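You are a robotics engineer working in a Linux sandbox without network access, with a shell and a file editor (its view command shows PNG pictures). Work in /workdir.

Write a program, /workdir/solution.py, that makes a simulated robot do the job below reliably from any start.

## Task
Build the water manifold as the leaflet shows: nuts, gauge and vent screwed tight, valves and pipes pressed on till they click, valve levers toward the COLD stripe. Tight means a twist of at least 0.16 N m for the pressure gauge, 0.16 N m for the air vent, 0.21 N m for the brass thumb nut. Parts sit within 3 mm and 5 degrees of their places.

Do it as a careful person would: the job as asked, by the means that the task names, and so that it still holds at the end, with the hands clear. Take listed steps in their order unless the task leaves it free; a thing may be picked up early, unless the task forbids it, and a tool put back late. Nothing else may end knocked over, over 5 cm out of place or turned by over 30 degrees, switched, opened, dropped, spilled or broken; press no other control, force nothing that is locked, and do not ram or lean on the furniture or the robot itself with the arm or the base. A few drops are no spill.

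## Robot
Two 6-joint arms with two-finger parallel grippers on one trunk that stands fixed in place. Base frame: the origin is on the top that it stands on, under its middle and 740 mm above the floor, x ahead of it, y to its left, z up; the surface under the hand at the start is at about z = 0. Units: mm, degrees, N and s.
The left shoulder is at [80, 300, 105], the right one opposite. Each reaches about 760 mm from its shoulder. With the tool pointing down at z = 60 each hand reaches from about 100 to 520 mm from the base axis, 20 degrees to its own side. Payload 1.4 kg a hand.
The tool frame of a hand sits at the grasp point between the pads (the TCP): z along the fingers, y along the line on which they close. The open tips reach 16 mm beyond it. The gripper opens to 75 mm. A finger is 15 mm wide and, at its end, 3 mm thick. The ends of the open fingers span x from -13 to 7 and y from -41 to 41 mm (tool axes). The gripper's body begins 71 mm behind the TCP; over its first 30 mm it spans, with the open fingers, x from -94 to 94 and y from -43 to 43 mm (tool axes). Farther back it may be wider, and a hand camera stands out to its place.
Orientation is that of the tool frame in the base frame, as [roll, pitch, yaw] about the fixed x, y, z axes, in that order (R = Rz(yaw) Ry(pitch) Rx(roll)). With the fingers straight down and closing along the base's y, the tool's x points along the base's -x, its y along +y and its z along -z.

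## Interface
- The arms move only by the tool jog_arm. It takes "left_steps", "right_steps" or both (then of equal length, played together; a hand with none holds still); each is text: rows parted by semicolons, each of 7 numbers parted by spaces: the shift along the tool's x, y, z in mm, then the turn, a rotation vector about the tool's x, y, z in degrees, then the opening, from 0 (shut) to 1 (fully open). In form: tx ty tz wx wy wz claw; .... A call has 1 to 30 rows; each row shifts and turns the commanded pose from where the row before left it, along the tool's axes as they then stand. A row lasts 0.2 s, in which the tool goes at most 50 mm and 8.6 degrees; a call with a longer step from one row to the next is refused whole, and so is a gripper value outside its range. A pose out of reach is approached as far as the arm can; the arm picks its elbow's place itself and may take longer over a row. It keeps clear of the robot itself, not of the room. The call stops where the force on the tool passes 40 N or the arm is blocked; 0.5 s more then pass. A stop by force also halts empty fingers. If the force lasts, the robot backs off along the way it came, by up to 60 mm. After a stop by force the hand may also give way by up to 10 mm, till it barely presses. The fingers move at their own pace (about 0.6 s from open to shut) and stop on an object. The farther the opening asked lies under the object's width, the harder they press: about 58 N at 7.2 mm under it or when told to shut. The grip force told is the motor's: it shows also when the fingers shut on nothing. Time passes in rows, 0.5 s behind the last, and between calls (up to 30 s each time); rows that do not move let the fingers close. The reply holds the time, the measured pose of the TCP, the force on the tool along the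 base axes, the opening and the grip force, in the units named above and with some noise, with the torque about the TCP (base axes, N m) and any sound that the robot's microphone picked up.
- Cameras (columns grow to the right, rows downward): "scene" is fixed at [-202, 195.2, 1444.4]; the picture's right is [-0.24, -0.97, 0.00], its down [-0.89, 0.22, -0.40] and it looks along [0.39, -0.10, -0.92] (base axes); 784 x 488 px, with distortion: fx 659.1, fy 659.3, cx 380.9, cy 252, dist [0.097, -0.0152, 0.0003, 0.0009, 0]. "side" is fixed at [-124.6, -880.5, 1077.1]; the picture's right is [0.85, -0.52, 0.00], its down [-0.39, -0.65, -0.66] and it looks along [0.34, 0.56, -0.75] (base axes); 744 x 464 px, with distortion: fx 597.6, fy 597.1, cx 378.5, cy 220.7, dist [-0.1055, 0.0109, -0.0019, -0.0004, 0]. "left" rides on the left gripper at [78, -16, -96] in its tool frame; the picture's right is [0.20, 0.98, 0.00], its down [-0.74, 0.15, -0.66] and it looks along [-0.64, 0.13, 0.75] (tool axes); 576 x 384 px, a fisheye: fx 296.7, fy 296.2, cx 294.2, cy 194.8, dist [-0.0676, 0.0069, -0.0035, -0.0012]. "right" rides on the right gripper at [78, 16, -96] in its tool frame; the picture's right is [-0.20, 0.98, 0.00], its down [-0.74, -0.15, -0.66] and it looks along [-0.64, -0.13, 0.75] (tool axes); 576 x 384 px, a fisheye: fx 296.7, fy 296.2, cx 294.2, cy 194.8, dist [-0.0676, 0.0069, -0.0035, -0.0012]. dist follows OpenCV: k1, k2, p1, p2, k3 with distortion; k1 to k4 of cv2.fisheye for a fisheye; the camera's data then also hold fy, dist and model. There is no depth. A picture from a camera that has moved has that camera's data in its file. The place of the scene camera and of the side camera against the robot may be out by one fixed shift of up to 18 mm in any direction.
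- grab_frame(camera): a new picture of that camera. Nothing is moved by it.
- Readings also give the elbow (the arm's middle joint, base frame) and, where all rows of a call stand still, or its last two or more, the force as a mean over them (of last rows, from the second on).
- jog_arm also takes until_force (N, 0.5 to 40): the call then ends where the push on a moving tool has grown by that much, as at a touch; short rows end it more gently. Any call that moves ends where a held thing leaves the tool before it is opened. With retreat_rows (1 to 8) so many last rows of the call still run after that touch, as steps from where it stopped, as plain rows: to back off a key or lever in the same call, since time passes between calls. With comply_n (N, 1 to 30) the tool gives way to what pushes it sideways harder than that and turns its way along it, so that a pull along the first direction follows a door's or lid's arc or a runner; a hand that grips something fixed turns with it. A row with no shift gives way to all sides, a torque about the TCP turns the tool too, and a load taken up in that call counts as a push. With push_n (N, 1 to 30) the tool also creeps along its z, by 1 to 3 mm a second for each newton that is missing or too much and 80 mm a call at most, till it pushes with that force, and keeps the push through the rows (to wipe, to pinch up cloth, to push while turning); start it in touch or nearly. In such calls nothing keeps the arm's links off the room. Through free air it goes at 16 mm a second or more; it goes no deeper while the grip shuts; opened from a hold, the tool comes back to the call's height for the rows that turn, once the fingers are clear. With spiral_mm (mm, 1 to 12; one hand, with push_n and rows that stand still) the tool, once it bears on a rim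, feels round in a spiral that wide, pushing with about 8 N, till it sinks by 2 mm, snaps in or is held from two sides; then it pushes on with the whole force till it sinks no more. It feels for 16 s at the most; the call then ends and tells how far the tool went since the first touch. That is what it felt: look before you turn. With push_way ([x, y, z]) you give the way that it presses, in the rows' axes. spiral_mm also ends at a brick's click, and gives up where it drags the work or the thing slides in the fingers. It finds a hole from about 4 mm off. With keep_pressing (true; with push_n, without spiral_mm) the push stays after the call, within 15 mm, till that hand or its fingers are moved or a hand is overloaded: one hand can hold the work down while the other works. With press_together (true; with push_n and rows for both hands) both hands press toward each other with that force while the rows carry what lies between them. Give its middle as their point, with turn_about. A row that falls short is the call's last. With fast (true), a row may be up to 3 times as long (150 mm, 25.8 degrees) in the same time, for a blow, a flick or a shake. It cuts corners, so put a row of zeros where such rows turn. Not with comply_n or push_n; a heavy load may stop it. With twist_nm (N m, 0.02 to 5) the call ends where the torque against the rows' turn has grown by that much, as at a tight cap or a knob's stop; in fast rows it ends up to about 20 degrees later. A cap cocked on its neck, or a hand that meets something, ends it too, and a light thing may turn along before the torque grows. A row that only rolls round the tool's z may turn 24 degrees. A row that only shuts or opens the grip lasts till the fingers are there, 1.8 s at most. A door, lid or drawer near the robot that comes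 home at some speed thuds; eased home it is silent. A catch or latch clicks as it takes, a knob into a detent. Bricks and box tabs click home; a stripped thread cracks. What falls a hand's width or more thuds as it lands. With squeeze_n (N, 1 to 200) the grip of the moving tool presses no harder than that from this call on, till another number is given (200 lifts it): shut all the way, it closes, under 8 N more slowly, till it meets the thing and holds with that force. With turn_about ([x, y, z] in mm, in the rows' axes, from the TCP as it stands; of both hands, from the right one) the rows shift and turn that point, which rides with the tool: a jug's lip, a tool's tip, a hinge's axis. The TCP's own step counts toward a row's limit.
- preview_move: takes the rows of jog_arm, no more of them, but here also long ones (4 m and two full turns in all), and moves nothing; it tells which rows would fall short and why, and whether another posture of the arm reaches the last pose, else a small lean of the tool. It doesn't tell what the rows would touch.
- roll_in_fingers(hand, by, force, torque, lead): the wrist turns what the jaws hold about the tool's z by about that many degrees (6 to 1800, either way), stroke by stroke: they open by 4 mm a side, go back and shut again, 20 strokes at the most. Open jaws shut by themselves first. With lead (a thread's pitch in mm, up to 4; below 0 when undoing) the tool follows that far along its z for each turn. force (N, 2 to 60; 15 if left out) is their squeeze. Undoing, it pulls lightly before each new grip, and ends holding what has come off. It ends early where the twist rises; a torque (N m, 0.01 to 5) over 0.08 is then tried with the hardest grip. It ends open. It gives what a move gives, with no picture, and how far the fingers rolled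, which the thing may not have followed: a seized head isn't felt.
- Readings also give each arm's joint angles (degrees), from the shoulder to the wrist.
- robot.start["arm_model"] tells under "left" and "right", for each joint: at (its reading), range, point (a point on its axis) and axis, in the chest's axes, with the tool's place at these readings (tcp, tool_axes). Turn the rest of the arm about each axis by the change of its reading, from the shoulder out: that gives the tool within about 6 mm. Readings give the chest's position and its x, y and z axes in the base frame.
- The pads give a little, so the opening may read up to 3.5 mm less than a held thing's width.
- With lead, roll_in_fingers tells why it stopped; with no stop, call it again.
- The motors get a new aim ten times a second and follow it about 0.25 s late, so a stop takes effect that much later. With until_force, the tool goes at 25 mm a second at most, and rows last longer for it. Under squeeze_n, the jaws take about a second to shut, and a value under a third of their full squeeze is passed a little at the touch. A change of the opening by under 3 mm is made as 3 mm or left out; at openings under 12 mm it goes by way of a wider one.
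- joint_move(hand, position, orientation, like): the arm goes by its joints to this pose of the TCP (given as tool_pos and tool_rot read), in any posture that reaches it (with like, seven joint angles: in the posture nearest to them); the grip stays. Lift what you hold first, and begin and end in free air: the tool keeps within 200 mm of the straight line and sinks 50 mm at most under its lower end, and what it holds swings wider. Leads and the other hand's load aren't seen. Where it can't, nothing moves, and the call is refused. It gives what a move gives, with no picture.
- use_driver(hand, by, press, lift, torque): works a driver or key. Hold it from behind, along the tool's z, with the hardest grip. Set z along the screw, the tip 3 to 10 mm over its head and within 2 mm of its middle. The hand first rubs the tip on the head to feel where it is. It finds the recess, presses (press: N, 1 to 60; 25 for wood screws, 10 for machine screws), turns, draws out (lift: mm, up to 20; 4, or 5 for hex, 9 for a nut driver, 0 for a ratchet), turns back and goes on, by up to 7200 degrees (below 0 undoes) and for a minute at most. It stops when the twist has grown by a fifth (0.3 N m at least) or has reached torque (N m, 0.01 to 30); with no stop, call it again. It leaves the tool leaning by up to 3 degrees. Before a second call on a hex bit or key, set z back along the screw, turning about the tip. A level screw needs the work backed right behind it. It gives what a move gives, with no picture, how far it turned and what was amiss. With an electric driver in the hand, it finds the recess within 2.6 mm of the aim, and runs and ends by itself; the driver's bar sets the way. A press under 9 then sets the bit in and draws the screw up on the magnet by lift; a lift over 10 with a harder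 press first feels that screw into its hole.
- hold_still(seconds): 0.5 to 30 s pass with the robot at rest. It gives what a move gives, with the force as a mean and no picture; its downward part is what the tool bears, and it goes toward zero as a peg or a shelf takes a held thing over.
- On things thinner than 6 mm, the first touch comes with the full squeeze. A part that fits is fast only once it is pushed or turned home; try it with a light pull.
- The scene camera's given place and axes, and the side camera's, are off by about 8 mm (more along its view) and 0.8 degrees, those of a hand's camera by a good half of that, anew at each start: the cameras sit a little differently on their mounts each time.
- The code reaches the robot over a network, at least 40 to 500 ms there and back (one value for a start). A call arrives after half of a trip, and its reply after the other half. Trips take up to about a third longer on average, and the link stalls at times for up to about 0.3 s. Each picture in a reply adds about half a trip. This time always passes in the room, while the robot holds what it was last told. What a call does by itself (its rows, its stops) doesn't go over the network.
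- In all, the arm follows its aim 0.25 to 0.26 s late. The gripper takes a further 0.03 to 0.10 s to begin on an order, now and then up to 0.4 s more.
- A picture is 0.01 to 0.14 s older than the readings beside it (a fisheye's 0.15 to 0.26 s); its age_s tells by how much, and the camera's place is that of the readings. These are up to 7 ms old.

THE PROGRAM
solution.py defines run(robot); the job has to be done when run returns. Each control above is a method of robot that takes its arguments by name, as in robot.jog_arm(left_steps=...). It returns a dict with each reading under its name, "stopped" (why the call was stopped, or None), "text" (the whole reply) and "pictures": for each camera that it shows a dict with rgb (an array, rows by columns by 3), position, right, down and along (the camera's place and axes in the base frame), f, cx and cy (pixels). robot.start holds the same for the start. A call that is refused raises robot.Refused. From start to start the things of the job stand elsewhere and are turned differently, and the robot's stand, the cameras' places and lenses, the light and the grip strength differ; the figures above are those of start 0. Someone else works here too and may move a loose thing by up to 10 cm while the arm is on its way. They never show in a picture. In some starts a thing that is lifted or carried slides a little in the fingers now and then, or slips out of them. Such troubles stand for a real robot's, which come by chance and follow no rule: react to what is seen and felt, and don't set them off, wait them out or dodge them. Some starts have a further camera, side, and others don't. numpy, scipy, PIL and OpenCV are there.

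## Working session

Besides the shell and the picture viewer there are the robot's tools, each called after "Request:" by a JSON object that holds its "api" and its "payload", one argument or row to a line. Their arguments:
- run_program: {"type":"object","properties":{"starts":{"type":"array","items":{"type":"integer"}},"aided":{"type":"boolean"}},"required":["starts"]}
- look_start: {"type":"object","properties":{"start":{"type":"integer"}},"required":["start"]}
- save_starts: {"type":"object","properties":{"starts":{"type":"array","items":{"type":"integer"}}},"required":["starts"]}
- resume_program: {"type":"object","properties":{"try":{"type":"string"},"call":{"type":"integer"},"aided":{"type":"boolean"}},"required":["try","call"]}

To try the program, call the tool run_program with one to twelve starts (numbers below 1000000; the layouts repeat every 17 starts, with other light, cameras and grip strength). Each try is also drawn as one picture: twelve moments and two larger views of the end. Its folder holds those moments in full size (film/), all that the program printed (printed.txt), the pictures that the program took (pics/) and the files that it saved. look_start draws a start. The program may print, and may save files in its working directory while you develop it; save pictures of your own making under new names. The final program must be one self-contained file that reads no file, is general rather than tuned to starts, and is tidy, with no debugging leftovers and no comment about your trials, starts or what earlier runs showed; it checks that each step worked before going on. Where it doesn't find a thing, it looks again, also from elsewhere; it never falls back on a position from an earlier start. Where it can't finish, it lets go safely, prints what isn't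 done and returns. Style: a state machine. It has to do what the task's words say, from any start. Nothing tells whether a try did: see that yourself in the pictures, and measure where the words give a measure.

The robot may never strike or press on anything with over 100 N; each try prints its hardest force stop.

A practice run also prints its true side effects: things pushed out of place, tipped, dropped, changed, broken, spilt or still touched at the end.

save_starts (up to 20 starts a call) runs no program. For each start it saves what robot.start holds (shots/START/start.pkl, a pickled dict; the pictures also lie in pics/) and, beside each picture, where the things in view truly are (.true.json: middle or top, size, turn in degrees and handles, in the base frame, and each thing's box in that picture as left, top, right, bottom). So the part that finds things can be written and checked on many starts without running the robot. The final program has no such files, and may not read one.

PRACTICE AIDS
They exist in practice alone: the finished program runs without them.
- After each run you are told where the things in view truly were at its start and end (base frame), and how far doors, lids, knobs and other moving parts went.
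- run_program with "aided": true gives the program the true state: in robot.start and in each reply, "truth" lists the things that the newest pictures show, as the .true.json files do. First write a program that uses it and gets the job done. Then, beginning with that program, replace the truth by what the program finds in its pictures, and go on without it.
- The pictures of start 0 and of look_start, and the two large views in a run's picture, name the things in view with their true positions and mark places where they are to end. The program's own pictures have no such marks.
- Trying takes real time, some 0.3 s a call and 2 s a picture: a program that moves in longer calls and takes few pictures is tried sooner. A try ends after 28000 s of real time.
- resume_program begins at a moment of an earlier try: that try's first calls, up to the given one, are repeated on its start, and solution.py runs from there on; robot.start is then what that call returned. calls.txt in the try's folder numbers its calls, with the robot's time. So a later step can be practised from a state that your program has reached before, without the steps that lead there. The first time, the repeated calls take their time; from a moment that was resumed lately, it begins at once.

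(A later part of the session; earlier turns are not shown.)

```bash
cd /workdir && cat src/08_bench.py src/09_planning.py
```

```text
# --------------------------------------------------------------------- what is on the table

CHART_STEP = 4
CHART = np.dstack([map_places()[::CHART_STEP, ::CHART_STEP], np.zeros(np.array(MAP_SHAPE) // CHART_STEP)])
OWN_SPACE = (CHART[..., 0] < 440) & (np.abs(CHART[..., 1]) < 390)
SURE = 0.45
LOOK_NOISE = np.diag([0.8, 0.8, 0.8, 0.4, 0.4, 0.4]) ** 2


def merged(*estimates):
    """The pose and the information that several pairs of pose and information come to."""
    base = estimates[0][0]
    total = sum(information for _, information in estimates)
    pull = sum(information @ untwist(inv(base) @ T) for T, information in estimates)
    return base @ twist(np.linalg.solve(total + 1e-3 * np.eye(6), pull)), total


@dataclass(eq=False)
class Part:
    """A loose part, and what the looks since it last moved have told about its pose.

    Where the last look had it sunk into the table, it is the arm that is off by as much.
    """
    kind: Kind
    pose: np.ndarray
    quality: float = 0.0
    hole: tuple = None
    failures: int = 0
    sunk: float = 0.0
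    information: np.ndarray = field(default_factory=lambda: np.zeros((6, 6)))

    @property
    def centre(self):
        return apply(self.pose, self.kind.middle)

    @property
    def body(self):
        return self.kind.solids, self.pose

    def move(self, pose, quality):
        self.pose, self.quality, self.sunk, self.information = pose, quality, 0.0, np.zeros((6, 6))

    def turn_by(self, symmetry):
        """Describes the same place of the part in another of its equal frames."""
        R = np.kron(np.eye(2), symmetry[:3, :3])
        R[:3, 3:] = np.radians(np.cross(symmetry[:3, 3], symmetry[:3, :3].T).T)
        self.pose, self.information = self.pose @ symmetry, R.T @ self.information @ R

    def update(self, sighting):
        kind, pose, told = self.kind, sighting.pose, sighting.fit.information
        estimates = [(pose, told @ np.linalg.inv(np.eye(6) + LOOK_NOISE @ told) + belief(pose, 30, 15))]
        distance, angle = gap(self.pose, pose)
        if distance < 7 and angle < 14:
            estimates.append((self.pose, 0.3 * self.information))
        else:
            self.quality = 0.0
        pose, self.information = merged(*estimates)
        rest, level = kind.resting(pose)
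        if level:
            rest = rest @ max(kind.symmetries, key=lambda S: np.trace(inv(pose) @ rest @ S))
            pose = merged((pose, self.information), (rest, belief(rest, (1e3, 1e3, 1.5), (0.3, 0.3, 1e3))))[0]
        self.sunk = max(0.0, -apply(pose, kind.hull)[:, 2].min())
        self.pose, self.quality = shift(z=self.sunk) @ pose, max(self.quality, sighting.quality)

    def clashes_with(self, other):
        """Whether this part and another one, or a sighting, claim the same room."""
        if CLAMP in (self.kind, other.kind) and NUT in (self.kind, other.kind):
            return False
        mine = apply(self.pose, self.kind.middle + 0.6 * (self.kind.hull - self.kind.middle))
        theirs = apply(other.pose, other.kind.middle + 0.6 * (other.kind.hull - other.kind.middle))
        return norm(mine[:, None] - theirs).min() < 5


@dataclass(frozen=True)
class Joint:
    """How a part goes onto its seat. Heights are those of its foot above the seat.

    Out of line it first touches at the height entry; within the radius play it slips on. Led to the
    height probe, it is felt to be on if it gets below the height caught.
    """
    way: str
    entry: float
    probe: float
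    caught: float
    play: float
    torque: float = 0.0
    turns: float = 0.0


@dataclass(eq=False)
class Step:
    """One part of the leaflet. It is placed once the part is on its seat, and done once it is fast."""
    panel: int
    kind: Kind
    seat: np.ndarray
    joint: Joint
    carrier: "Step" = None
    placed: bool = False
    fast: bool = False
    done: bool = False
    failures: int = 0
    fastenings: int = 0
    turned: float = 0.0

    @property
    def rise(self):
        """How high the part still stands above its seat, by the turns that it has had."""
        return 0.0 if self.fast else 1.3 * max(self.joint.turns - self.turned / 360, 0.0)

    def solids(self):
        return [solid.placed(self.seat) for solid in self.kind.solids]


def leaflet():
    rows, ends = ((RED, BAR_Y), (BLUE, -BAR_Y)), (-SADDLE_X, SADDLE_X)
    bars = {colour: Step(2, BARS[colour], shift(0, y, 13.7), Joint("lay", 27, 11, 19.5, 2.0)) for colour, y in rows}
    clamps = [Step(3, CLAMP, shift(x, 0, 41.8), Joint("lay", 25, 11, 16.5, 1.3)) for x in ends]
    nuts = [Step(4, NUT, shift(x, 0, 53.8), Joint("screw", 13, 4, 8.2, 1.3, 0.21, 5.6)) for x in ends]
    nipple = Joint("screw", 8.5, 1, 6.0, 1.8, 0.16, 3.75)
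    fittings = [Step(5, kind, shift(NIPPLE_X, y, 48), nipple, bars[colour])
                for kind, (colour, y) in zip((VENT, GAUGE), rows)]
    valves = [Step(6 + (colour == BLUE), VALVES[colour], shift(x, y, 48), Joint("press", 19.5, 7, 13.5, 2.5),
                   bars[colour]) for colour, y in rows for x in STUB_XS]
    pipes = [Step(8, PIPES[valve.kind.solids[1].colour], shift(z=35) @ valve.seat, Joint("press", 21, 8, 13.5, 1.5),
                  valve) for valve in valves]
    return [*bars.values(), *clamps, *nuts, *fittings, *valves, *pipes]


class Chart:
    """Where the table has been seen to be bare, where it is blocked, and where a look may be worthwhile."""

    def __init__(self):
        self.seen, self.wood, self.ridges = np.zeros((3, *CHART.shape[:2]))
        self.stood_on = np.zeros(CHART.shape[:2], bool)
        self.interest = 1.0 * in_workspace(CHART)

    def note(self, view, bodies, weight=1.0):
        uv = view.project(CHART)
        shows = view.inside(uv, 8) & (sample(view.mask(bodies + view.cover, 5).astype(np.uint8), uv) == 0)
        trust = weight * shows * (unit(view.eye - CHART)[..., 2] - 0.35).clip(0)
        mm = view.focal[0] / max(view.eye[2], 250)
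        light = np.log(cv2.GaussianBlur(view.rgb[..., 1].astype(np.float32), (0, 0), 1.8 * mm) + 4)
        grooves = cv2.morphologyEx(light, cv2.MORPH_BLACKHAT, square(2 * round(7 * mm) + 1))
        self.seen += trust
        self.wood += trust * (view.colours(uv)[..., WOOD] > 0.5)
        self.ridges += trust * sample(cv2.GaussianBlur(np.minimum(grooves, 0.4), (0, 0), 5.5 * mm), uv)
        self.interest *= 1 - 0.9 * shows * sight_value(view.eye, CHART)

    def mark(self, bodies):
        """Notes that what hides the table here is no wall."""
        self.stood_on |= grown(height_map(bodies), 20)[::CHART_STEP, ::CHART_STEP] > 0

    def bare(self):
        return (self.wood > 0.6 * self.seen) & (self.ridges < 0.07 * self.seen)

    def blocked(self):
        """The leaflet, the walls and any other wide stretch that is not seen to be table."""
        other = (~OWN_SPACE & ~self.stood_on & (self.wood <= 0.6 * self.seen)).astype(np.uint8)
        return cv2.morphologyEx(cv2.morphologyEx(other, cv2.MORPH_CLOSE, square(3)), cv2.MORPH_OPEN, square(7)) > 0

    def walls(self):
        """Heights of what blocks the table. They rise away from the robot, as a leaning leaflet does."""
        blocked = self.blocked()
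        total = np.cumsum(blocked, 0)
        run = total - np.maximum.accumulate(np.where(blocked, 0, total), 0)
        heights = np.where(blocked, 40 + 1.7 * run * CHART_STEP * CELL, 0)
        return np.kron(heights, np.ones((CHART_STEP, CHART_STEP))).astype(np.float32)

    def wonder(self, place, radius):
        """Makes a look round a place worthwhile."""
        self.interest = np.maximum(self.interest, np.exp(-norm(CHART[..., :2] - place[:2]) / radius))


class Bench:
    """The plate with what has been built on it, the rack and the loose parts."""

    def __init__(self):
        self.plate, self.rack, self.loose, self.steps = None, None, [], leaflet()
        self.chart, self.dropped, self.mishaps = Chart(), set(), []

    def assembly(self, without=()):
        """The solids of the plate and of all that is on it, in the plate's frame."""
        return PLATE.solids + [solid for step in self.steps if step.placed and step not in without
                               for solid in step.solids]

    def built(self, without=()):
        return [] if self.plate is None else [(self.assembly(without), self.plate)]

    def bodies(self, without=()):
        rack = [] if self.rack is None else [(RACK_WOOD, self.rack)]
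        return self.built(without) + rack + [part.body for part in self.loose if part not in without]

    def heights(self, without=()):
        """The height map of all but some loose parts or a step."""
        return np.maximum(height_map(self.bodies(without)), self.chart.walls())

    def parts(self, kind):
        return [part for part in self.loose if part.kind is kind]

    def lacking(self, kind, quality=0.0):
        """How many more parts of a kind are needed than have been seen that well."""
        return (sum(step.kind is kind and not step.placed for step in self.steps)
                - sum(part.quality >= quality for part in self.parts(kind)))

    def lose(self, part):
        self.loose.remove(part)
        self.chart.wonder(part.centre, 110)

    def drop(self, kind, place):
        self.dropped.add(kind)
        self.chart.wonder(place, 130)

    def on_plate(self, part):
        return (np.abs(apply(inv(self.plate), part.centre)[:2]) < (185, 95)).all()

    def absorb(self, view, reach):
        """Brings the known parts within reach of a view up to date, adds new ones, and returns both."""
        self.dropped = {kind for kind in self.dropped if self.lacking(kind, SURE) > 0}
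        evidence = Evidence(view)
        if self.dropped or any(self.on_plate(part) and not part.hole for part in self.loose):
            evidence.explain(self.built())
        else:
            evidence.hide(view.mask(self.built(), 3))
        seen, doubted = self.find_rack(evidence, reach), {}
        for part in sorted((part for part in self.loose if not part.hole), key=lambda part: -part.kind.radius):
            if self.on_plate(part):
                evidence.show(view.mask([part.body], 2))
            sighting = Sighting(evidence, part.kind, Fit(part.pose, None))
            if sighting.visible > 0.3 and norm(part.centre - view.eye) < reach + part.kind.radius:
                sighting = examine(evidence, part.kind, part.pose, self.bodies([part]))
                if not sighting.sure:
                    doubted[part] = sighting
                    continue
                part.update(sighting)
                seen.append(part)
            evidence.hide(view.mask([part.body], 3))
        others = self.built() + [part.body for part in seen]
        needed = [step.kind for step in self.steps if not step.placed]
        pipes = [kind for kind in PIPES.values() if kind in self.dropped or kind in (part.kind for part in doubted)]
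        for kinds in (BARS.values(), SMALL_KINDS + pipes):
            for sighting in recognise(evidence, [kind for kind in kinds if kind in needed], others, reach):
                seen += self.admit(sighting, doubted)
        for part, sighting in doubted.items():
            if part in self.loose and part not in seen:
                if sighting.refuted:
                    self.lose(part)
                elif sighting.clear and sighting.quality > 0.6 * part.quality:
                    part.update(sighting)
                    seen.append(part)
        self.chart.note(view, self.bodies())
        self.chart.mark(self.bodies([part for part in self.loose if part.quality < SURE and not part.hole]))
        return [part for part in seen if part in self.loose]

    def admit(self, sighting, doubted):
        """Takes in a newly recognised part, unless one that has been seen better is in its place."""
        rivals = [part for part in self.loose if part.clashes_with(sighting)]
        if any(part.quality > 1.2 * sighting.quality and not (part in doubted and doubted[part].refuted)
               for part in rivals):
            return []
        if any(step.placed and Part(step.kind, self.plate @ step.seat).clashes_with(sighting) for step in self.steps):
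            return []
        part = next((part for part in rivals if part.kind is sighting.kind), Part(sighting.kind, sighting.pose))
        self.loose = [other for other in self.loose if other not in rivals] + [part]
        part.move(sighting.pose, 0.0)
        part.update(sighting)
        return [part]

    def find_rack(self, evidence, reach):
        """Places the rack by the pipes that are still in it, and returns these if they are seen."""
        racked = [part for part in self.loose if part.hole]
        holes = RACK_HOLES if self.rack is None else tuple(sorted(part.hole for part in racked))
        if not holes:
            return []
        kind, view, sighting = rack_kind(holes), evidence.view, None
        others = self.built() + [part.body for part in self.loose if not part.hole]
        if self.rack is not None:
            sighting = Sighting(evidence, kind, Fit(self.rack, None))
            if sighting.visible > 0.4 and norm(self.rack[:3, 3] - view.eye) < reach + 80:
                prior = belief(self.rack, (15, 15, 2), (0.5, 0.5, 2))
                sighting = Sighting(evidence, kind, fit(view, kind.solids, self.rack, prior, others, (10, 6, 3, 2)))
            elif racked[0].quality > 0:
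                evidence.hide(view.mask([part.body for part in racked], 4))
                return []
        if sighting is None or sighting.fit.count == 0 or sighting.share < 0.2:
            if sighting is not None and sighting.fit.count and sighting.refuted and racked[0].quality > 0:
                self.chart.wonder(self.rack[:3, 3], 110)
                for part in racked:
                    part.quality = 0.0
            sighting = next((found for found in recognise(evidence, [kind], others, reach + 80)
                             if found.visible > 0.9), None)
        if sighting is None or not sighting.clear:
            return []
        if self.rack is None:
            racked = [Part(PIPES[hole[0]], sighting.pose, hole=hole) for hole in holes]
            self.loose += racked
        self.rack = shift(z=sighting.pose[2, 3]) @ levelled(sighting.pose)
        for part in racked:
            part.move(self.rack @ shift(*part.hole[1:], 8), max(sighting.quality, SURE))
        evidence.hide(view.mask([part.body for part in racked], 3))
        return racked


# -------------------------------------------------------------------- choosing grips and stops

NEVER = 1e6
WIDE_GAP, NARROW_GAP = 20, 10
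GRIP_SLACK, STOP_COST = 2.0, 16.0
FINGERTIP = np.array([0.5, 0.0, 16.0])


def tilt_of(tools):
    return angle_between(tools[..., :3, 2], -UP)


def top_of(kind, poses):
    return apply(poses, kind.hull)[..., 2].max(-1)


def opening_for(width, room):
    return min(round(width + room), FULL_OPENING)


def lifted(tools, by):
    """Tool poses moved up the way that keeps a part between the fingers."""
    closing = tools[..., :3, 1]
    way = unit(UP - closing * closing[..., 2:]) * np.asarray(by)[..., None]
    return shift(*np.moveaxis(way, -1, 0)) @ tools


def leaned(arm, tools):
    """Tool poses leaned outward a little, where the arm would not reach them otherwise."""
    poses = tools.reshape(-1, 4, 4).copy()
    across = np.cross(UP, unit((poses[:, :3, 3] - shoulder(arm.side)) * [1, 1, 0]))
    short = np.arange(len(poses))
    for _ in range(4):
        short = short[margin(arm.solve(poses[short])) < 3]
        if len(short):
            poses[short, :3, :3] = (Rotation.from_rotvec(-3.5 * across[short], degrees=True).as_matrix()
                                    @ poses[short, :3, :3])
    return poses.reshape(tools.shape)


def hovering(arm, tools, tops):
    """Poses above tool poses in which the fingertips are clear of parts of these heights."""
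    return leaned(arm, lifted(tools, np.clip(tops + 8 - apply(tools, [FINGERTIP])[..., 0, 2], 18, 45)))


def pose_costs(terrain, tools, widths, tops, straight):
    """How awkward it is to open and shut the fingers round parts at many tool poses.

    From there the tool has to rise by the length straight without leaning, and on over the part's top.
    """
    shape, tools, arm = tools.shape[:-2], tools.reshape(-1, 4, 4), terrain.arm
    costs = np.full(len(tools), NEVER)
    index = np.flatnonzero((tools[:, 2, 2] < -0.4) & (np.abs(tools[:, 2, 1]) < 0.86))
    index = index[margin(arm.solve(tools[index])) > 2.5]
    tools, widths, tops = tools[index], *(np.broadcast_to(each, shape).ravel()[index] for each in (widths, tops))
    q = arm.solve(tools)
    room = np.minimum(margin(q), margin(arm.solve(lifted(tools, straight))))
    reached = (room > 2.5) & (margin(arm.solve(hovering(arm, tools, tops))) > 2.5)
    for width in np.unique(widths):
        k = np.flatnonzero(reached & (widths == width))
        k = k[terrain.admits(q[k], opening_for(width, NARROW_GAP), TIGHT)]
        costs[index[k]] = (8 * ~terrain.admits(q[k], opening_for(width, WIDE_GAP), TIGHT)
                           + 4 * ~terrain.admits(q[k], opening_for(width, WIDE_GAP), NEAR)
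                           + 8 * np.exp(-room[k] / 6) + 5 * np.exp((14 - q[k, 2]) / 20)
                           + tilt_of(tools[k]) / 12 + np.interp(np.abs(tools[k, 2, 1]), (0, 0.3, 0.4), (0, 3.6, 40)))
    return costs.reshape(shape)


def widest_opening(terrain, tool, width, rooms=(WIDE_GAP, 15, NARROW_GAP, 7)):
    """As wide an opening round a part as its surroundings allow."""
    q = terrain.arm.solve(tool[None])
    return opening_for(width, next((room for room in rooms if terrain.admits(q, opening_for(width, room), TIGHT)[0]),
                                   rooms[-1]))


def longest_arc(terrain, seat, hold, width, top, straight):
    """The longest clockwise sweep of a hold round the axis of a seat: its first angle and its span."""
    angles = np.arange(0, -720, -5.0)
    tools = seat @ turn("z", angles) @ hold
    free = pose_costs(terrain, tools, width, top, straight) < NEVER
    free[1:] &= np.abs(np.diff(terrain.arm.solve(tools)[:, 5])) < 30
    spans = [5.0 * (np.argmin(np.r_[free[first:], False]) - 1) for first in range(72)]
    return angles[np.argmax(spans)], max(spans)


def stop_places(bench, part, heights):
    """How much bare table there is round each place, and some roomy places near the plate and a part."""
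    free = (heights[::CHART_STEP, ::CHART_STEP] < 1) & bench.chart.bare()
    room = cv2.distanceTransform(np.pad(free, 1).astype(np.uint8), cv2.DIST_L2, 5)[1:-1, 1:-1] * CHART_STEP * CELL
    merit = np.minimum(room, 100) - 0.12 * norm(CHART - bench.plate[:3, 3]) - 0.04 * norm(CHART - part.centre)
    reach = shoulder_range(CHART)
    merit[(room < 40) | (reach < 170) | (reach > 480) | (CHART[..., 0] < 90)] = -np.inf
    places = []
    while len(places) < 26 and merit.max() > -np.inf:
        places.append(CHART[np.unravel_index(merit.argmax(), merit.shape)])
        merit[norm(CHART - places[-1]) < 60] = -np.inf
    return room, places


class Route:
    """The cheapest chain of grips, and of stops on the table between them, from a part to its seat.

    A bold route pays no heed to small parts that lie in the fingers' way.
    """

    def __init__(self, bench, hands, part, step, bold=False):
        self.bench, self.hands, self.part, self.kind, self.step = bench, hands, part, part.kind, step
        self.bold = bold
        self.heights = bench.heights(self.ignored())
        self.terrains = {hand: Terrain(self.heights, hand.arm, 0.0) for hand in hands}
        self.seat = bench.plate @ step.seat
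        self.finish = {hand: self.seat_costs(hand, self.kind.grips, self.kind.widths).min(0)
                       + self.kind.grip_costs / 2 for hand in hands}
        self.onward, self.stops = dict(self.finish), None

    def ignored(self):
        return [other for other in self.bench.loose if other is self.part or self.bold and other.kind in SMALL_KINDS]

    def costs(self, hand, poses, holds, widths, straight=8.0):
        """For each pose of the part, each of its symmetries and each hold: how awkward that hold is there."""
        found = [np.zeros((0, len(self.kind.symmetries), len(holds)))]
        batch = max(1, 12000 // (len(self.kind.symmetries) * len(holds)))
        for some in (poses[first:first + batch] for first in range(0, len(poses), batch)):
            tools = some[:, None, None] @ self.kind.symmetries[:, None] @ holds
            found.append(pose_costs(self.terrains[hand], tools, widths, top_of(self.kind, some)[:, None, None],
                                    straight))
            for failed, tool in self.bench.mishaps:
                if failed is hand:
                    found[-1] += 14 * (np.abs((tools - tool)[..., :3, :]) < (0.25, 0.25, 0.25, 15)).all((-1, -2))
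        return np.concatenate(found)

    def grip_costs(self, hand, poses, straight=8.0):
        return self.costs(hand, poses, self.kind.grips, self.kind.widths, straight) + self.kind.grip_costs / 2

    def seat_costs(self, hand, holds, widths):
        costs = self.costs(hand, self.seat[None], holds, widths, self.step.joint.entry + 6)[0]
        tilts = tilt_of(self.seat @ self.kind.symmetries[:, None] @ holds)
        if self.step.joint.way == "screw":
            return np.max([np.roll(costs, k, 0) for k in range(3)], 0) + 0.6 * tilts
        if self.step.joint.way == "press":
            return costs + (0.25 if self.kind.round else 2.0) * np.maximum(tilts - 15, 0)
        return costs

    def add_stops(self):
        """Works out what it costs to go on from each stop, and from each grip by way of up to three stops."""
        room, places = stop_places(self.bench, self.part, self.heights)
        self.stops = np.zeros((0, 2, 4, 4))
        for stop in self.kind.stops:
            yaws = np.arange(0, 1 if self.kind.round and abs(stop[0][2, 2]) > 0.99 else 360, 30)
            moves = np.array([shift(*place) @ turn("z", yaws) for place in places]).reshape(-1, 1, 4, 4)
            self.stops = np.concatenate([self.stops, moves @ np.array(stop)])
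        under = tuple(index // CHART_STEP for index in cells(apply(self.stops[:, 0], self.kind.hull)[..., :2]))
        self.stops = self.stops[(room[under] > 22).all(1)]
        toppled = np.abs(self.stops[:, 0] - self.stops[:, 1]).max((1, 2)) > 0.01
        puts = {hand: self.grip_costs(hand, self.stops[:, 0]).min(1) for hand in self.hands}
        takes = {hand: puts[hand].copy() for hand in self.hands}
        for hand in self.hands:
            takes[hand][toppled] = self.grip_costs(hand, self.stops[toppled, 1]).min(1) + 10
        for _ in range(3):
            self.stop_values = STOP_COST + np.min([(takes[hand] + self.onward[hand]).min(1) for hand in self.hands], 0)
            self.onward = {hand: np.minimum(self.finish[hand],
                                            (puts[hand] + self.stop_values[:, None]).min(0, initial=NEVER))
                           for hand in self.hands}

    def pick(self, busy):
        """The hand, the symmetry and the grip to take the part with, or None."""
        here = {hand: self.grip_costs(hand, self.part.pose[None], draw_of(self.part))[0] + 2 * (hand is not busy)
                for hand in self.hands}
        if min(costs.min() for costs in here.values()) >= NEVER:
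            return None
        if min((here[hand] + self.onward[hand]).min() for hand in self.hands) > 2 * STOP_COST:
            self.add_stops()
        totals = np.array([here[hand] + self.onward[hand] for hand in self.hands])
        k, symmetry, grip = np.unravel_index(totals.argmin(), totals.shape)
        return (self.hands[k], self.kind.symmetries[symmetry], grip) if totals.min() < NEVER else None

    def put(self, hand, grasp, width, seat_allowed=True):
        """Where to take the held part: a stop, or None for its seat, and the symmetry to do that in."""
        hold, symmetries = (inv(grasp) @ shift(z=-GRIP_SLACK))[None], self.kind.symmetries
        direct = self.seat_costs(hand, hold, width)[:, 0] + (0 if seat_allowed else NEVER)
        if direct.min() > 1.6 * STOP_COST and self.stops is None:
            self.add_stops()
        if self.stops is not None and len(self.stops):
            costs = (self.costs(hand, self.stops[:, 0], hold, width)[..., 0]
                     + np.minimum(self.stop_values, NEVER / 2)[:, None])
            if costs.min() < min(direct.min(), NEVER):
                stop, symmetry = np.unravel_index(costs.argmin(), costs.shape)
                return self.stops[stop], symmetries[symmetry]
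        if direct.min() >= NEVER:
            raise Setback(f"there is no place to put the {self.kind.name}")
        return None, symmetries[direct.argmin()]


def draw_of(part):
    """How far a part has to be drawn straight up before it is free."""
    return 38.0 if part.hole else 8.0
```

```bash
cd /workdir && cat src/10_skills.py src/11_joints.py
```

```text
# ------------------------------------------------------------------- moving, looking, gripping

SLIDES = np.array([twist([x, 0, z, 0, angle, 0])
                   for x, z, angle in grid(range(-9, 10, 3), range(-6, 16, 3), range(-24, 25, 6))])


@dataclass
class Hold:
    """A part between the fingers of a hand, with its pose in the tool's frame and how well it shows."""
    hand: Hand
    part: Part
    grasp: np.ndarray
    width: float
    score: float = 1.0
    span: float = 0.0

    @property
    def pose(self):
        return self.hand.tool @ self.grasp

    @property
    def empty(self):
        return self.hand.width < 0.5 * self.width

    def tool_for(self, pose):
        return pose @ inv(self.grasp)


class Crew:
    """Both hands at the bench. Only one is busy at a time, while the other waits high up."""

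    def __init__(self, robot):
        self.robot, self.bench = robot, Bench()
        self.hands = [Hand(robot, name) for name in SIDE]
        self.busy, self.hold, self.floor = self.hands[0], None, 130.0
        self.chance, self.plate_confirmed = np.random.default_rng(0), False

    def other(self, hand):
        return self.hands[hand is self.hands[0]]

    def terrain(self, hand, without=()):
        return Terrain(self.bench.heights(without), hand.arm, self.floor)

    def load(self, hand):
        return apply(self.hold.grasp, self.hold.part.kind.hull) if self.hold and self.hold.hand is hand else None

    def go(self, hand, q, opening=None):
        """Takes an arm to a posture by a free way, where its fingers are to have the given opening."""
        if q is not PARKED:
            self.park(self.other(hand))
            self.busy = hand
        terrain, load = self.terrain(hand), self.load(hand)
        if opening is not None and (terrain.admits(hand.q[None], opening, NEAR)[0] or opening < hand.opening):
            hand.opening = opening
        width = round(hand.width) if load is not None else hand.opening
        path = find_path(terrain, hand.q, q, width, load)
        if path is None:
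            raise Setback(f"the {hand.name} arm has no free way")
        hand.follow(path, lambda postures: terrain.admits(postures, width, ROOMY, load))
        if opening is not None and hand.opening != opening:
            hand.set_opening(opening)

    def park(self, hand):
        if np.abs(hand.q - PARKED).max() > 8:
            self.go(hand, PARKED)

    def go_above(self, hand, tool, opening=None):
        """Goes to just short of a pose that is to be reached with a run-up. Empty fingers open fully if they can."""
        q = hand.joints_for(tool, -1.0) - DOWNWARD * FRICTION_LEAD * RUN_UP[0]
        q = np.clip(q, LIMITS[:, 0] + 1.5, LIMITS[:, 1] - 1.5)
        if opening is not None and self.terrain(hand).admits(q[None], FULL_OPENING, NEAR)[0]:
            opening = FULL_OPENING
        self.go(hand, q, opening)

    def go_and_face(self, hands, target, distances, steepness, bearing=None):
        """Points the camera of the first of these hands that can at a target, and returns that hand."""
        heights = self.bench.heights()
        for distance, hand in itertools.product(distances, hands):
            q, steep = viewpoints(hand.arm, target, distance)
            load, terrain = self.load(hand), Terrain(heights, hand.arm, self.floor)
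            ok = terrain.admits(q, FULL_OPENING, WIDE, load) & (margin(q) > 4) & (steep < 62)
            if ok.any():
                q, eyes = q[ok], (hand.arm.frames(q[ok])[-1] @ hand.mount)[:, :3, 3]
                sight = target + unit(eyes - target)[:, None] * np.arange(40, 160, 10)[:, None]
                cost = (8 * np.abs(steep[ok] - steepness) + 0.1 * travel_cost(q, hand.q)
                        + 400 * (heights[cells(sight[..., :2])] > sight[..., 2]).any(1))
                if bearing is not None:
                    cost += 4 * np.abs(wrap(heading(target - eyes) - heading(target - shoulder(hand.side)) - bearing))
                self.go(hand, q[cost.argmin()], FULL_OPENING if load is None else None)
                return hand
        return None

    def go_exploring(self):
        """Takes a camera to where it sees most of what is of interest. Returns its hand, if there is any such."""
        chart, heights, best = self.bench.chart, self.bench.heights(), (1.2, None, None)
        interest = cv2.blur(chart.interest * (heights[::CHART_STEP, ::CHART_STEP] < 170), (4, 4))[::4, ::4]
        points, weights = CHART[::4, ::4][interest > 0.04], interest[interest > 0.04] ** 1.5
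        for hand in self.hands if len(points) else ():
            q = np.vstack([self.chance.uniform([-110, -40, 30, 0, 30, -115], [110, 50, 140, 86, 150, 115], (2500, 6)),
                           viewpoints(hand.arm, points[weights.argmax()], 300)[0][::3]])
            q = q[Terrain(heights, hand.arm, self.floor).admits(q, FULL_OPENING, ROOMY)][-900:]
            if len(q):
                gains = hand.coverage(q, points) @ weights
                gains /= 1 + travel_cost(q, hand.q) / 3000 + 0.5 * (hand is not self.busy)
                best = max(best, (gains.max(), hand, q[gains.argmax()]), key=lambda option: option[0])
        _, hand, q = best
        if hand is not None:
            chart.interest *= 1 - 0.5 * np.vstack([hand.coverage(q[None], row) for row in CHART])
            self.go(hand, q, FULL_OPENING)
        return hand

    def overview(self, picture):
        """The view of the fixed camera, in which the robot is left out."""
        view = View(picture, given_pose(picture), wood_tone([picture["rgb"]]))
        view.cover = [(STAND, np.eye(4))] + [body for hand in self.hands for body in arm_bodies(hand.side, hand.q)]
        return view

    def view_of(self, hand, picture, q, slack):
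        view = hand.view_of(picture, q, slack)
        view.cover += [(STAND, np.eye(4)), *arm_bodies(-hand.side, PARKED)]
        return view

    def look(self, hand):
        """A new view from a hand's camera, in which a part that the hand holds has been found anew."""
        view = self.view_of(hand, hand.picture(), hand.q, hand.slack)
        if self.load(hand) is not None:
            self.feel(view)
            view.cover.append((self.hold.part.kind.solids, self.hold.pose))
        return view

    def feel(self, view):
        """Measures how the held part sits between the fingers, where it may have slid."""
        hold, kind, tool = self.hold, self.hold.part.kind, self.hold.hand.tool
        if hold.empty:
            raise Setback(f"the {kind.name} has slipped out")
        others = self.bench.bodies()

        def fitted(pose):
            lever = np.eye(6)
            lever[:3, 3:] = np.radians(np.cross(np.eye(3), apply(inv(pose), tool[:3, 3])).T)
            prior = lever.T @ belief(pose, (2.0, 0.6, 2.0), (1.5, 2.0, 1.5), tool) @ lever
            return fit(view, kind.solids, pose, prior, others, (12, 7, 4, 2, 2))

        found = fitted(hold.pose)
        if found.score < min(hold.score - 0.08, 0.55):
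            poses = tool @ SLIDES @ hold.grasp
            votes = Evidence(view).weigh(kind, poses)[0][:, 0]
            slid = max((fitted(pose) for pose in poses[np.argsort(-votes)[:9:3]]), key=lambda each: each.score)
            found = slid if slid.score > found.score + 0.08 else found
        hold.grasp, hold.score = inv(tool) @ found.pose, found.score

    def take(self, hand, part, grip, terrain):
        """From just above a part, goes down, shuts the fingers on it and lifts it."""
        kind, width = part.kind, part.kind.widths[grip]
        planned = part.pose @ kind.grips[grip]
        tool, above = shift(z=-part.sunk) @ planned, hovering(hand.arm, planned, top_of(kind, part.pose))
        hand.opening = widest_opening(terrain, planned, width)
        hand.settle(above, 2.0, 2)
        blocked = hand.glide(tool) or hand.tool[2, 3] - tool[2, 3] > 5
        off = untwist(inv(hand.tool) @ tool) * [1, 0, 1, 0, 1, 0]
        if not blocked:
            hand.set_opening(0)
        if blocked or not -5 < hand.width - width < 4:
            part.quality = 0.0
            self.withdraw(hand, widest_opening(terrain, planned, max(width, hand.width * (not blocked))), above)
            raise Setback(f"the fingers did not get hold of the {kind.name}")
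        self.bench.loose.remove(part)
        self.hold = Hold(hand, part, twist(off) @ inv(kind.grips[grip]), hand.width)
        hand.carry(kind.weight, apply(self.hold.grasp, kind.middle))
        clear = lifted(tool, draw_of(part)) if part.hole else above
        part.hole = None
        if hand.glide(clear, 12, rest=True):
            raise Setback(f"the {kind.name} does not come up")

    def withdraw(self, hand, opening, above):
        """Opens the fingers gently and lifts them clear."""
        hand.relax()
        hand.set_opening(opening)
        hand.carry(0.0, np.zeros(3))
        hand.glide(above, 10, rest=True)

    def release(self, without=()):
        """Lets go of the held part where it is."""
        hand, kind, width, pose = self.hold.hand, self.hold.part.kind, self.hold.width, self.hold.pose
        self.hold = None
        opening = widest_opening(self.terrain(hand, without), lifted(hand.tool, GRIP_SLACK), width)
        self.withdraw(hand, opening, hovering(hand.arm, hand.tool, top_of(kind, pose)))

    def let_go(self):
        """Lowers a part that is still held onto whatever is under it, and opens the fingers."""
        if self.hold is not None:
            hand, points = self.hold.hand, apply(self.hold.pose, self.hold.part.kind.hull)
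            fall = (points[:, 2] - self.bench.heights()[cells(points[:, :2])]).min()
            hand.glide(shift(z=-max(fall, 0)) @ hand.tool, 10)
            self.release()

    def set_down(self, pose, rest):
        """Takes the held part to a pose on the table, after a look that the place is free, and lets go."""
        hold, hand, part = self.hold, self.hold.hand, self.hold.part
        self.go_above(hand, leaned(hand.arm, lifted(hold.tool_for(pose), 12)))
        self.bench.absorb(self.look(hand), 260)
        if grown(self.bench.heights(), 8)[cells(apply(pose, part.kind.hull)[:, :2])].max() > 1:
            raise Setback(f"the place for the {part.kind.name} is not free")
        hand.settle(lifted(hold.tool_for(pose), 7), 3.0, 1)
        hand.glide(lifted(hold.tool_for(pose), -1.5), 4)
        stays = np.allclose(pose, rest)
        part.move(shift(*(hold.pose - pose)[:2, 3]) @ rest, SURE if stays else 0.0)
        self.bench.loose.append(part)
        self.release([part])


# ------------------------------------------------------------------------- making the joints

OFFSETS = grid(*[np.arange(-6, 6.1, 0.5)] * 2)
PRESSES, THUMB_PRESSES = (22.0, 29.0, 36.0), (26.0, 34.0, 50.0)
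LONGEST_STROKE, TIGHTENING = 205.0, 2.2


class Groping:
    """Where a hole may lie about the place at which it was seen, given where a part has not gone in."""

    def __init__(self, play, sight):
        along = OFFSETS @ unit(sight[:2])
        spread = (along / 1.5) ** 2 + (norm(OFFSETS) ** 2 - along ** 2) / 1.1 ** 2
        self.play, self.chances = play, (1 + spread / 4) ** -3.0

    def best(self):
        return OFFSETS[(sigmoid((self.play - norm(OFFSETS[:, None] - OFFSETS)) / 0.45) @ self.chances).argmax()]

    def missed(self, offset):
        self.chances *= 1 - 0.85 * sigmoid((self.play - norm(OFFSETS - offset)) / 0.35)


class Fitter(Crew):
    """A crew that can bring parts onto their seats and make them fast."""

    def sight_seat(self, view, step):
        """A step's seat as a close view has it, which is what counts for the hand that took the view."""
        bench = self.bench
        found = fit(view, bench.assembly([step]), bench.plate, belief(bench.plate, (3, 3, 1.5), (0.3, 0.3, 0.8)),
                    [part.body for part in bench.loose], (12, 7, 4, 2, 2))
        if found.score < 0.36:
            if not self.plate_confirmed:
                raise Astray("the plate is not where it was")
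            return bench.plate @ step.seat
        bench.plate = levelled(bench.plate @ twist(0.4 * untwist(inv(bench.plate) @ found.pose)))
        if step.carrier is None:
            return found.pose @ step.seat
        kind, carrier = step.carrier.kind, found.pose @ step.carrier.seat
        prior = belief(carrier, (0.5, 0.5, 0.15), (0.1, 0.1, 2.0 if kind.radius < 50 else 0.15))
        rest = [(bench.assembly([step, step.carrier]), found.pose)]
        refined = fit(view, kind.solids, carrier, prior, rest, (5, 3, 2))
        return (refined.pose if refined.score > 0.4 else carrier) @ inv(step.carrier.seat) @ step.seat

    def see_placed(self, step):
        """What the busy hand's camera makes of a placed part."""
        view = self.look(self.busy)
        pose = self.sight_seat(view, step) @ shift(z=step.rise)
        prior = belief(pose, (1.5, 1.5, 3.0), (1.0, 1.0, 4.0))
        found = fit(view, step.kind.solids, pose, prior, self.bench.bodies([step]), (8, 5, 3, 2))
        return Sighting(Evidence(view), step.kind, found), untwist(inv(pose) @ found.pose)

    def foot(self, seat):
        """Where the held part's foot is, from its seat along the world's axes."""
        return (self.hold.pose - seat)[:3, 3]

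    def peck(self, joint, seat, groping):
        """Tries once to lower the held part onto its seat. Returns the seat as felt, or None."""
        hand, offset = self.hold.hand, groping.best()
        tool = shift(*offset) @ self.hold.tool_for(seat)
        hand.settle(shift(z=joint.entry + 3) @ tool, 1.2, 2)
        hand.glide(shift(z=joint.probe) @ tool, 3.5)
        foot = self.foot(seat)
        groping.missed(foot[:2])
        if foot[2] < joint.caught:
            return shift(*foot[:2]) @ seat
        self.back_off(joint, tool)
        return None

    def back_off(self, joint, tool):
        self.hold.hand.glide(leaned(self.hold.hand.arm, shift(z=joint.entry + 8) @ tool), 6)

    def lay(self, step, seat):
        """Lowers a part that is in its guides all the way. Tells whether it stays on its seat."""
        self.hold.hand.glide(shift(z=-2) @ self.hold.tool_for(seat), 5)
        step.fast = self.foot(seat)[2] < 8
        return step.fast

    def bear_down(self, hand, point, forces, slipped):
        """Presses harder and harder at a point of the tool until something clicks, and tells whether it did."""
        clicks, last = hand.clicks, 4.0
        for force in forces:
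            stopped = hand.exert(-UP * np.linspace(last, force, 5)[1:, None], point)
            last = force
            if stopped or hand.clicks > clicks or slipped():
                break
        if not stopped:
            hand.exert(-UP * np.linspace(last, 0, 3)[1:, None], point)
        return hand.clicks > clicks

    def press(self, step, seat):
        """Presses the held part home."""
        hand, clicks = self.hold.hand, self.hold.hand.clicks
        hand.glide(shift(z=1) @ self.hold.tool_for(seat), 4)
        point = apply(self.hold.grasp, step.kind.middle * UP)
        step.fast = hand.clicks > clicks or self.bear_down(hand, point, PRESSES, lambda: self.foot(seat)[2] < -6)
        return True

    def face_thread(self, step):
        """Turns the held part's frame to where the longest first stroke begins."""
        hold, seat = self.hold, self.bench.plate @ step.seat @ shift(z=step.rise)
        start, span = longest_arc(self.terrain(hold.hand), seat, inv(hold.grasp), hold.width,
                                  top_of(step.kind, seat), step.joint.entry + 6 - step.rise)
        hold.grasp, hold.span = hold.grasp @ turn("z", -start), np.clip(span, 10, LONGEST_STROKE)

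    def screw_on(self, step, seat):
        """Gives the held part its first turn, and tells by a light pull whether the thread has taken it."""
        hold, hand = self.hold, self.hold.hand
        turns = np.linspace(0, hold.span, int(hold.span / 8) + 2)
        hand.sweep(hold.tool_for(shift(z=step.rise) @ seat @ turn("z", -turns)), 3.0)
        before = hand.tool
        if hold.span > 140:
            hand.glide(leaned(hand.arm, shift(z=6.5) @ before), 3)
            if hand.tool[2, 3] - before[2, 3] > 3.8:
                hand.glide(leaned(hand.arm, shift(z=step.joint.entry + 8 - step.rise) @ before), 6)
                raise Setback(f"the thread has not taken the {step.kind.name}")
        step.turned = hold.span
        return True

    def face_step(self, hand, step, above, opening):
        """Goes above a placed part with empty fingers, and returns its seat as seen from there."""
        self.go_above(hand, above, opening)
        seat = self.sight_seat(self.look(hand), step)
        hand.opening = opening
        return seat

    def thumb(self, step):
        """Presses a placed part home from above, with the tips of the shut fingers."""
        yaw, tilt = grid(range(0, 360, 15), (0, 8, 16, 24, 32)).T
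        holds = shift(z=step.kind.top) @ turn("z", yaw) @ turn("y", 180 - tilt) @ shift(*-FINGERTIP)
        tools = self.bench.plate @ step.seat @ holds
        costs = np.array([pose_costs(self.terrain(hand, [step]), tools, 0.0, 0.0, step.joint.entry + 4)
                          + tilt / 6 + 3 * (hand is not self.busy) for hand in self.hands])
        if costs.min() >= NEVER:
            raise Setback(f"no finger gets onto the {step.kind.name}")
        k, best = np.unravel_index(costs.argmin(), costs.shape)
        hand, lift = self.hands[k], shift(z=step.joint.entry + 4)
        tool = self.face_step(hand, step, lift @ tools[best], 0) @ holds[best]
        hand.settle(lift @ tool, 1.5, 2)
        clicks = hand.clicks
        hand.glide(tool, 4)
        step.fast = hand.clicks > clicks or self.bear_down(hand, FINGERTIP, THUMB_PRESSES, lambda: False)
        hand.glide(lift @ tool, 8, rest=True)
        hand.set_opening(opening_for(30, WIDE_GAP))

    def best_strokes(self, step):
        """The hand and the hold that turn a placed part the farthest at a stroke, and that arc."""
        kind, options = step.kind, []
        seat = self.bench.plate @ step.seat @ shift(z=GRIP_SLACK)
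        for hand in self.hands:
            terrain = self.terrain(hand, [step])
            for hold, width in zip(kind.grips, kind.widths):
                if tilt_of(hold) < 21:
                    start, span = longest_arc(terrain, seat, hold, width, top_of(kind, seat) + step.rise, step.rise)
                    span = min(span, LONGEST_STROKE)
                    merit = span - 3 * tilt_of(hold) + 10 * (hand is self.busy)
                    options += [(merit, hand, turn("z", start) @ hold, width, span)] * bool(span >= 30)
        if not options:
            raise Setback(f"no hand can turn the {kind.name}")
        return max(options, key=lambda option: option[0])[1:]

    def screw_down(self, step):
        """Runs a placed part down its thread, stroke by stroke, and tightens it."""
        hand, hold, width, span = self.best_strokes(step)
        terrain, angles = self.terrain(hand, [step]), np.linspace(0, span, int(span / 8) + 2)

        def tools(seat, turns):
            return shift(z=step.rise) @ seat @ turn("z", -turns) @ hold

        def above(tool):
            return hovering(hand.arm, tool, top_of(step.kind, seat) + step.rise)

        seat = self.bench.plate @ step.seat
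        opening = min(widest_opening(terrain, lifted(tool, GRIP_SLACK), width) for tool in tools(seat, angles))
        seat = seen = self.face_step(hand, step, above(tools(seat, 0.0)), opening)
        hand.settle(above(tools(seat, 0.0)), 1.8, 2)
        try:
            hand.glide(tools(seat, 0.0))
            for _ in range(int(360 * (step.joint.turns + 3) / span) + 2):
                hand.opening, begun = 0, 0.0
                if step.turned > 360 * (step.joint.turns - 0.5):
                    begun = self.tighten(hand, step, seat[:3, 3], width, span)
                    if step.fast:
                        break
                stopped = hand.sweep(tools(seat, np.r_[begun, angles[angles > begun + 2], span]), 2.0,
                                     squeeze_n=410 / width)
                if abs(hand.width - width) > 5:
                    raise Setback(f"the {step.kind.name} is not between the fingers")
                reached = np.clip(wrap(heading(tools(seat, span / 2)[:3, 1]) - heading(hand.tool[:3, 1])) + span / 2,
                                  10, span)
                step.turned += reached - begun
                drift = (hand.tool @ inv(hold) - seat)[:2, 3] * (not stopped)
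                seat = shift(*np.clip((seat - seen)[:2, 3] + 0.35 * drift, -4, 4)) @ seen
                hand.opening = opening
                hand.sweep(tools(seat, np.r_[np.linspace(reached, 6, int(reached / 15) + 2), 2, 0]), fast=True)
        finally:
            self.withdraw(hand, opening, above(hand.tool))

    def tighten(self, hand, step, centre, width, span):
        """Twists with the hardest grip, by small steps, until the part stays or proves to run freely."""
        hand.set_opening(0)
        torque, total, firm = TIGHTENING * step.joint.torque, 0.0, 0
        for _ in range(14 * (abs(hand.width - width) < 5)):
            gave, left = hand.wring(centre, torque)
            total, firm = total + max(gave, 0.0), firm + 1 if left > 0.72 * torque else 0
            step.fast = firm >= 3
            if step.fast or total > span - 10 or total > 4 and left < 0.25 * torque:
                break
        step.turned += total
        return total
```

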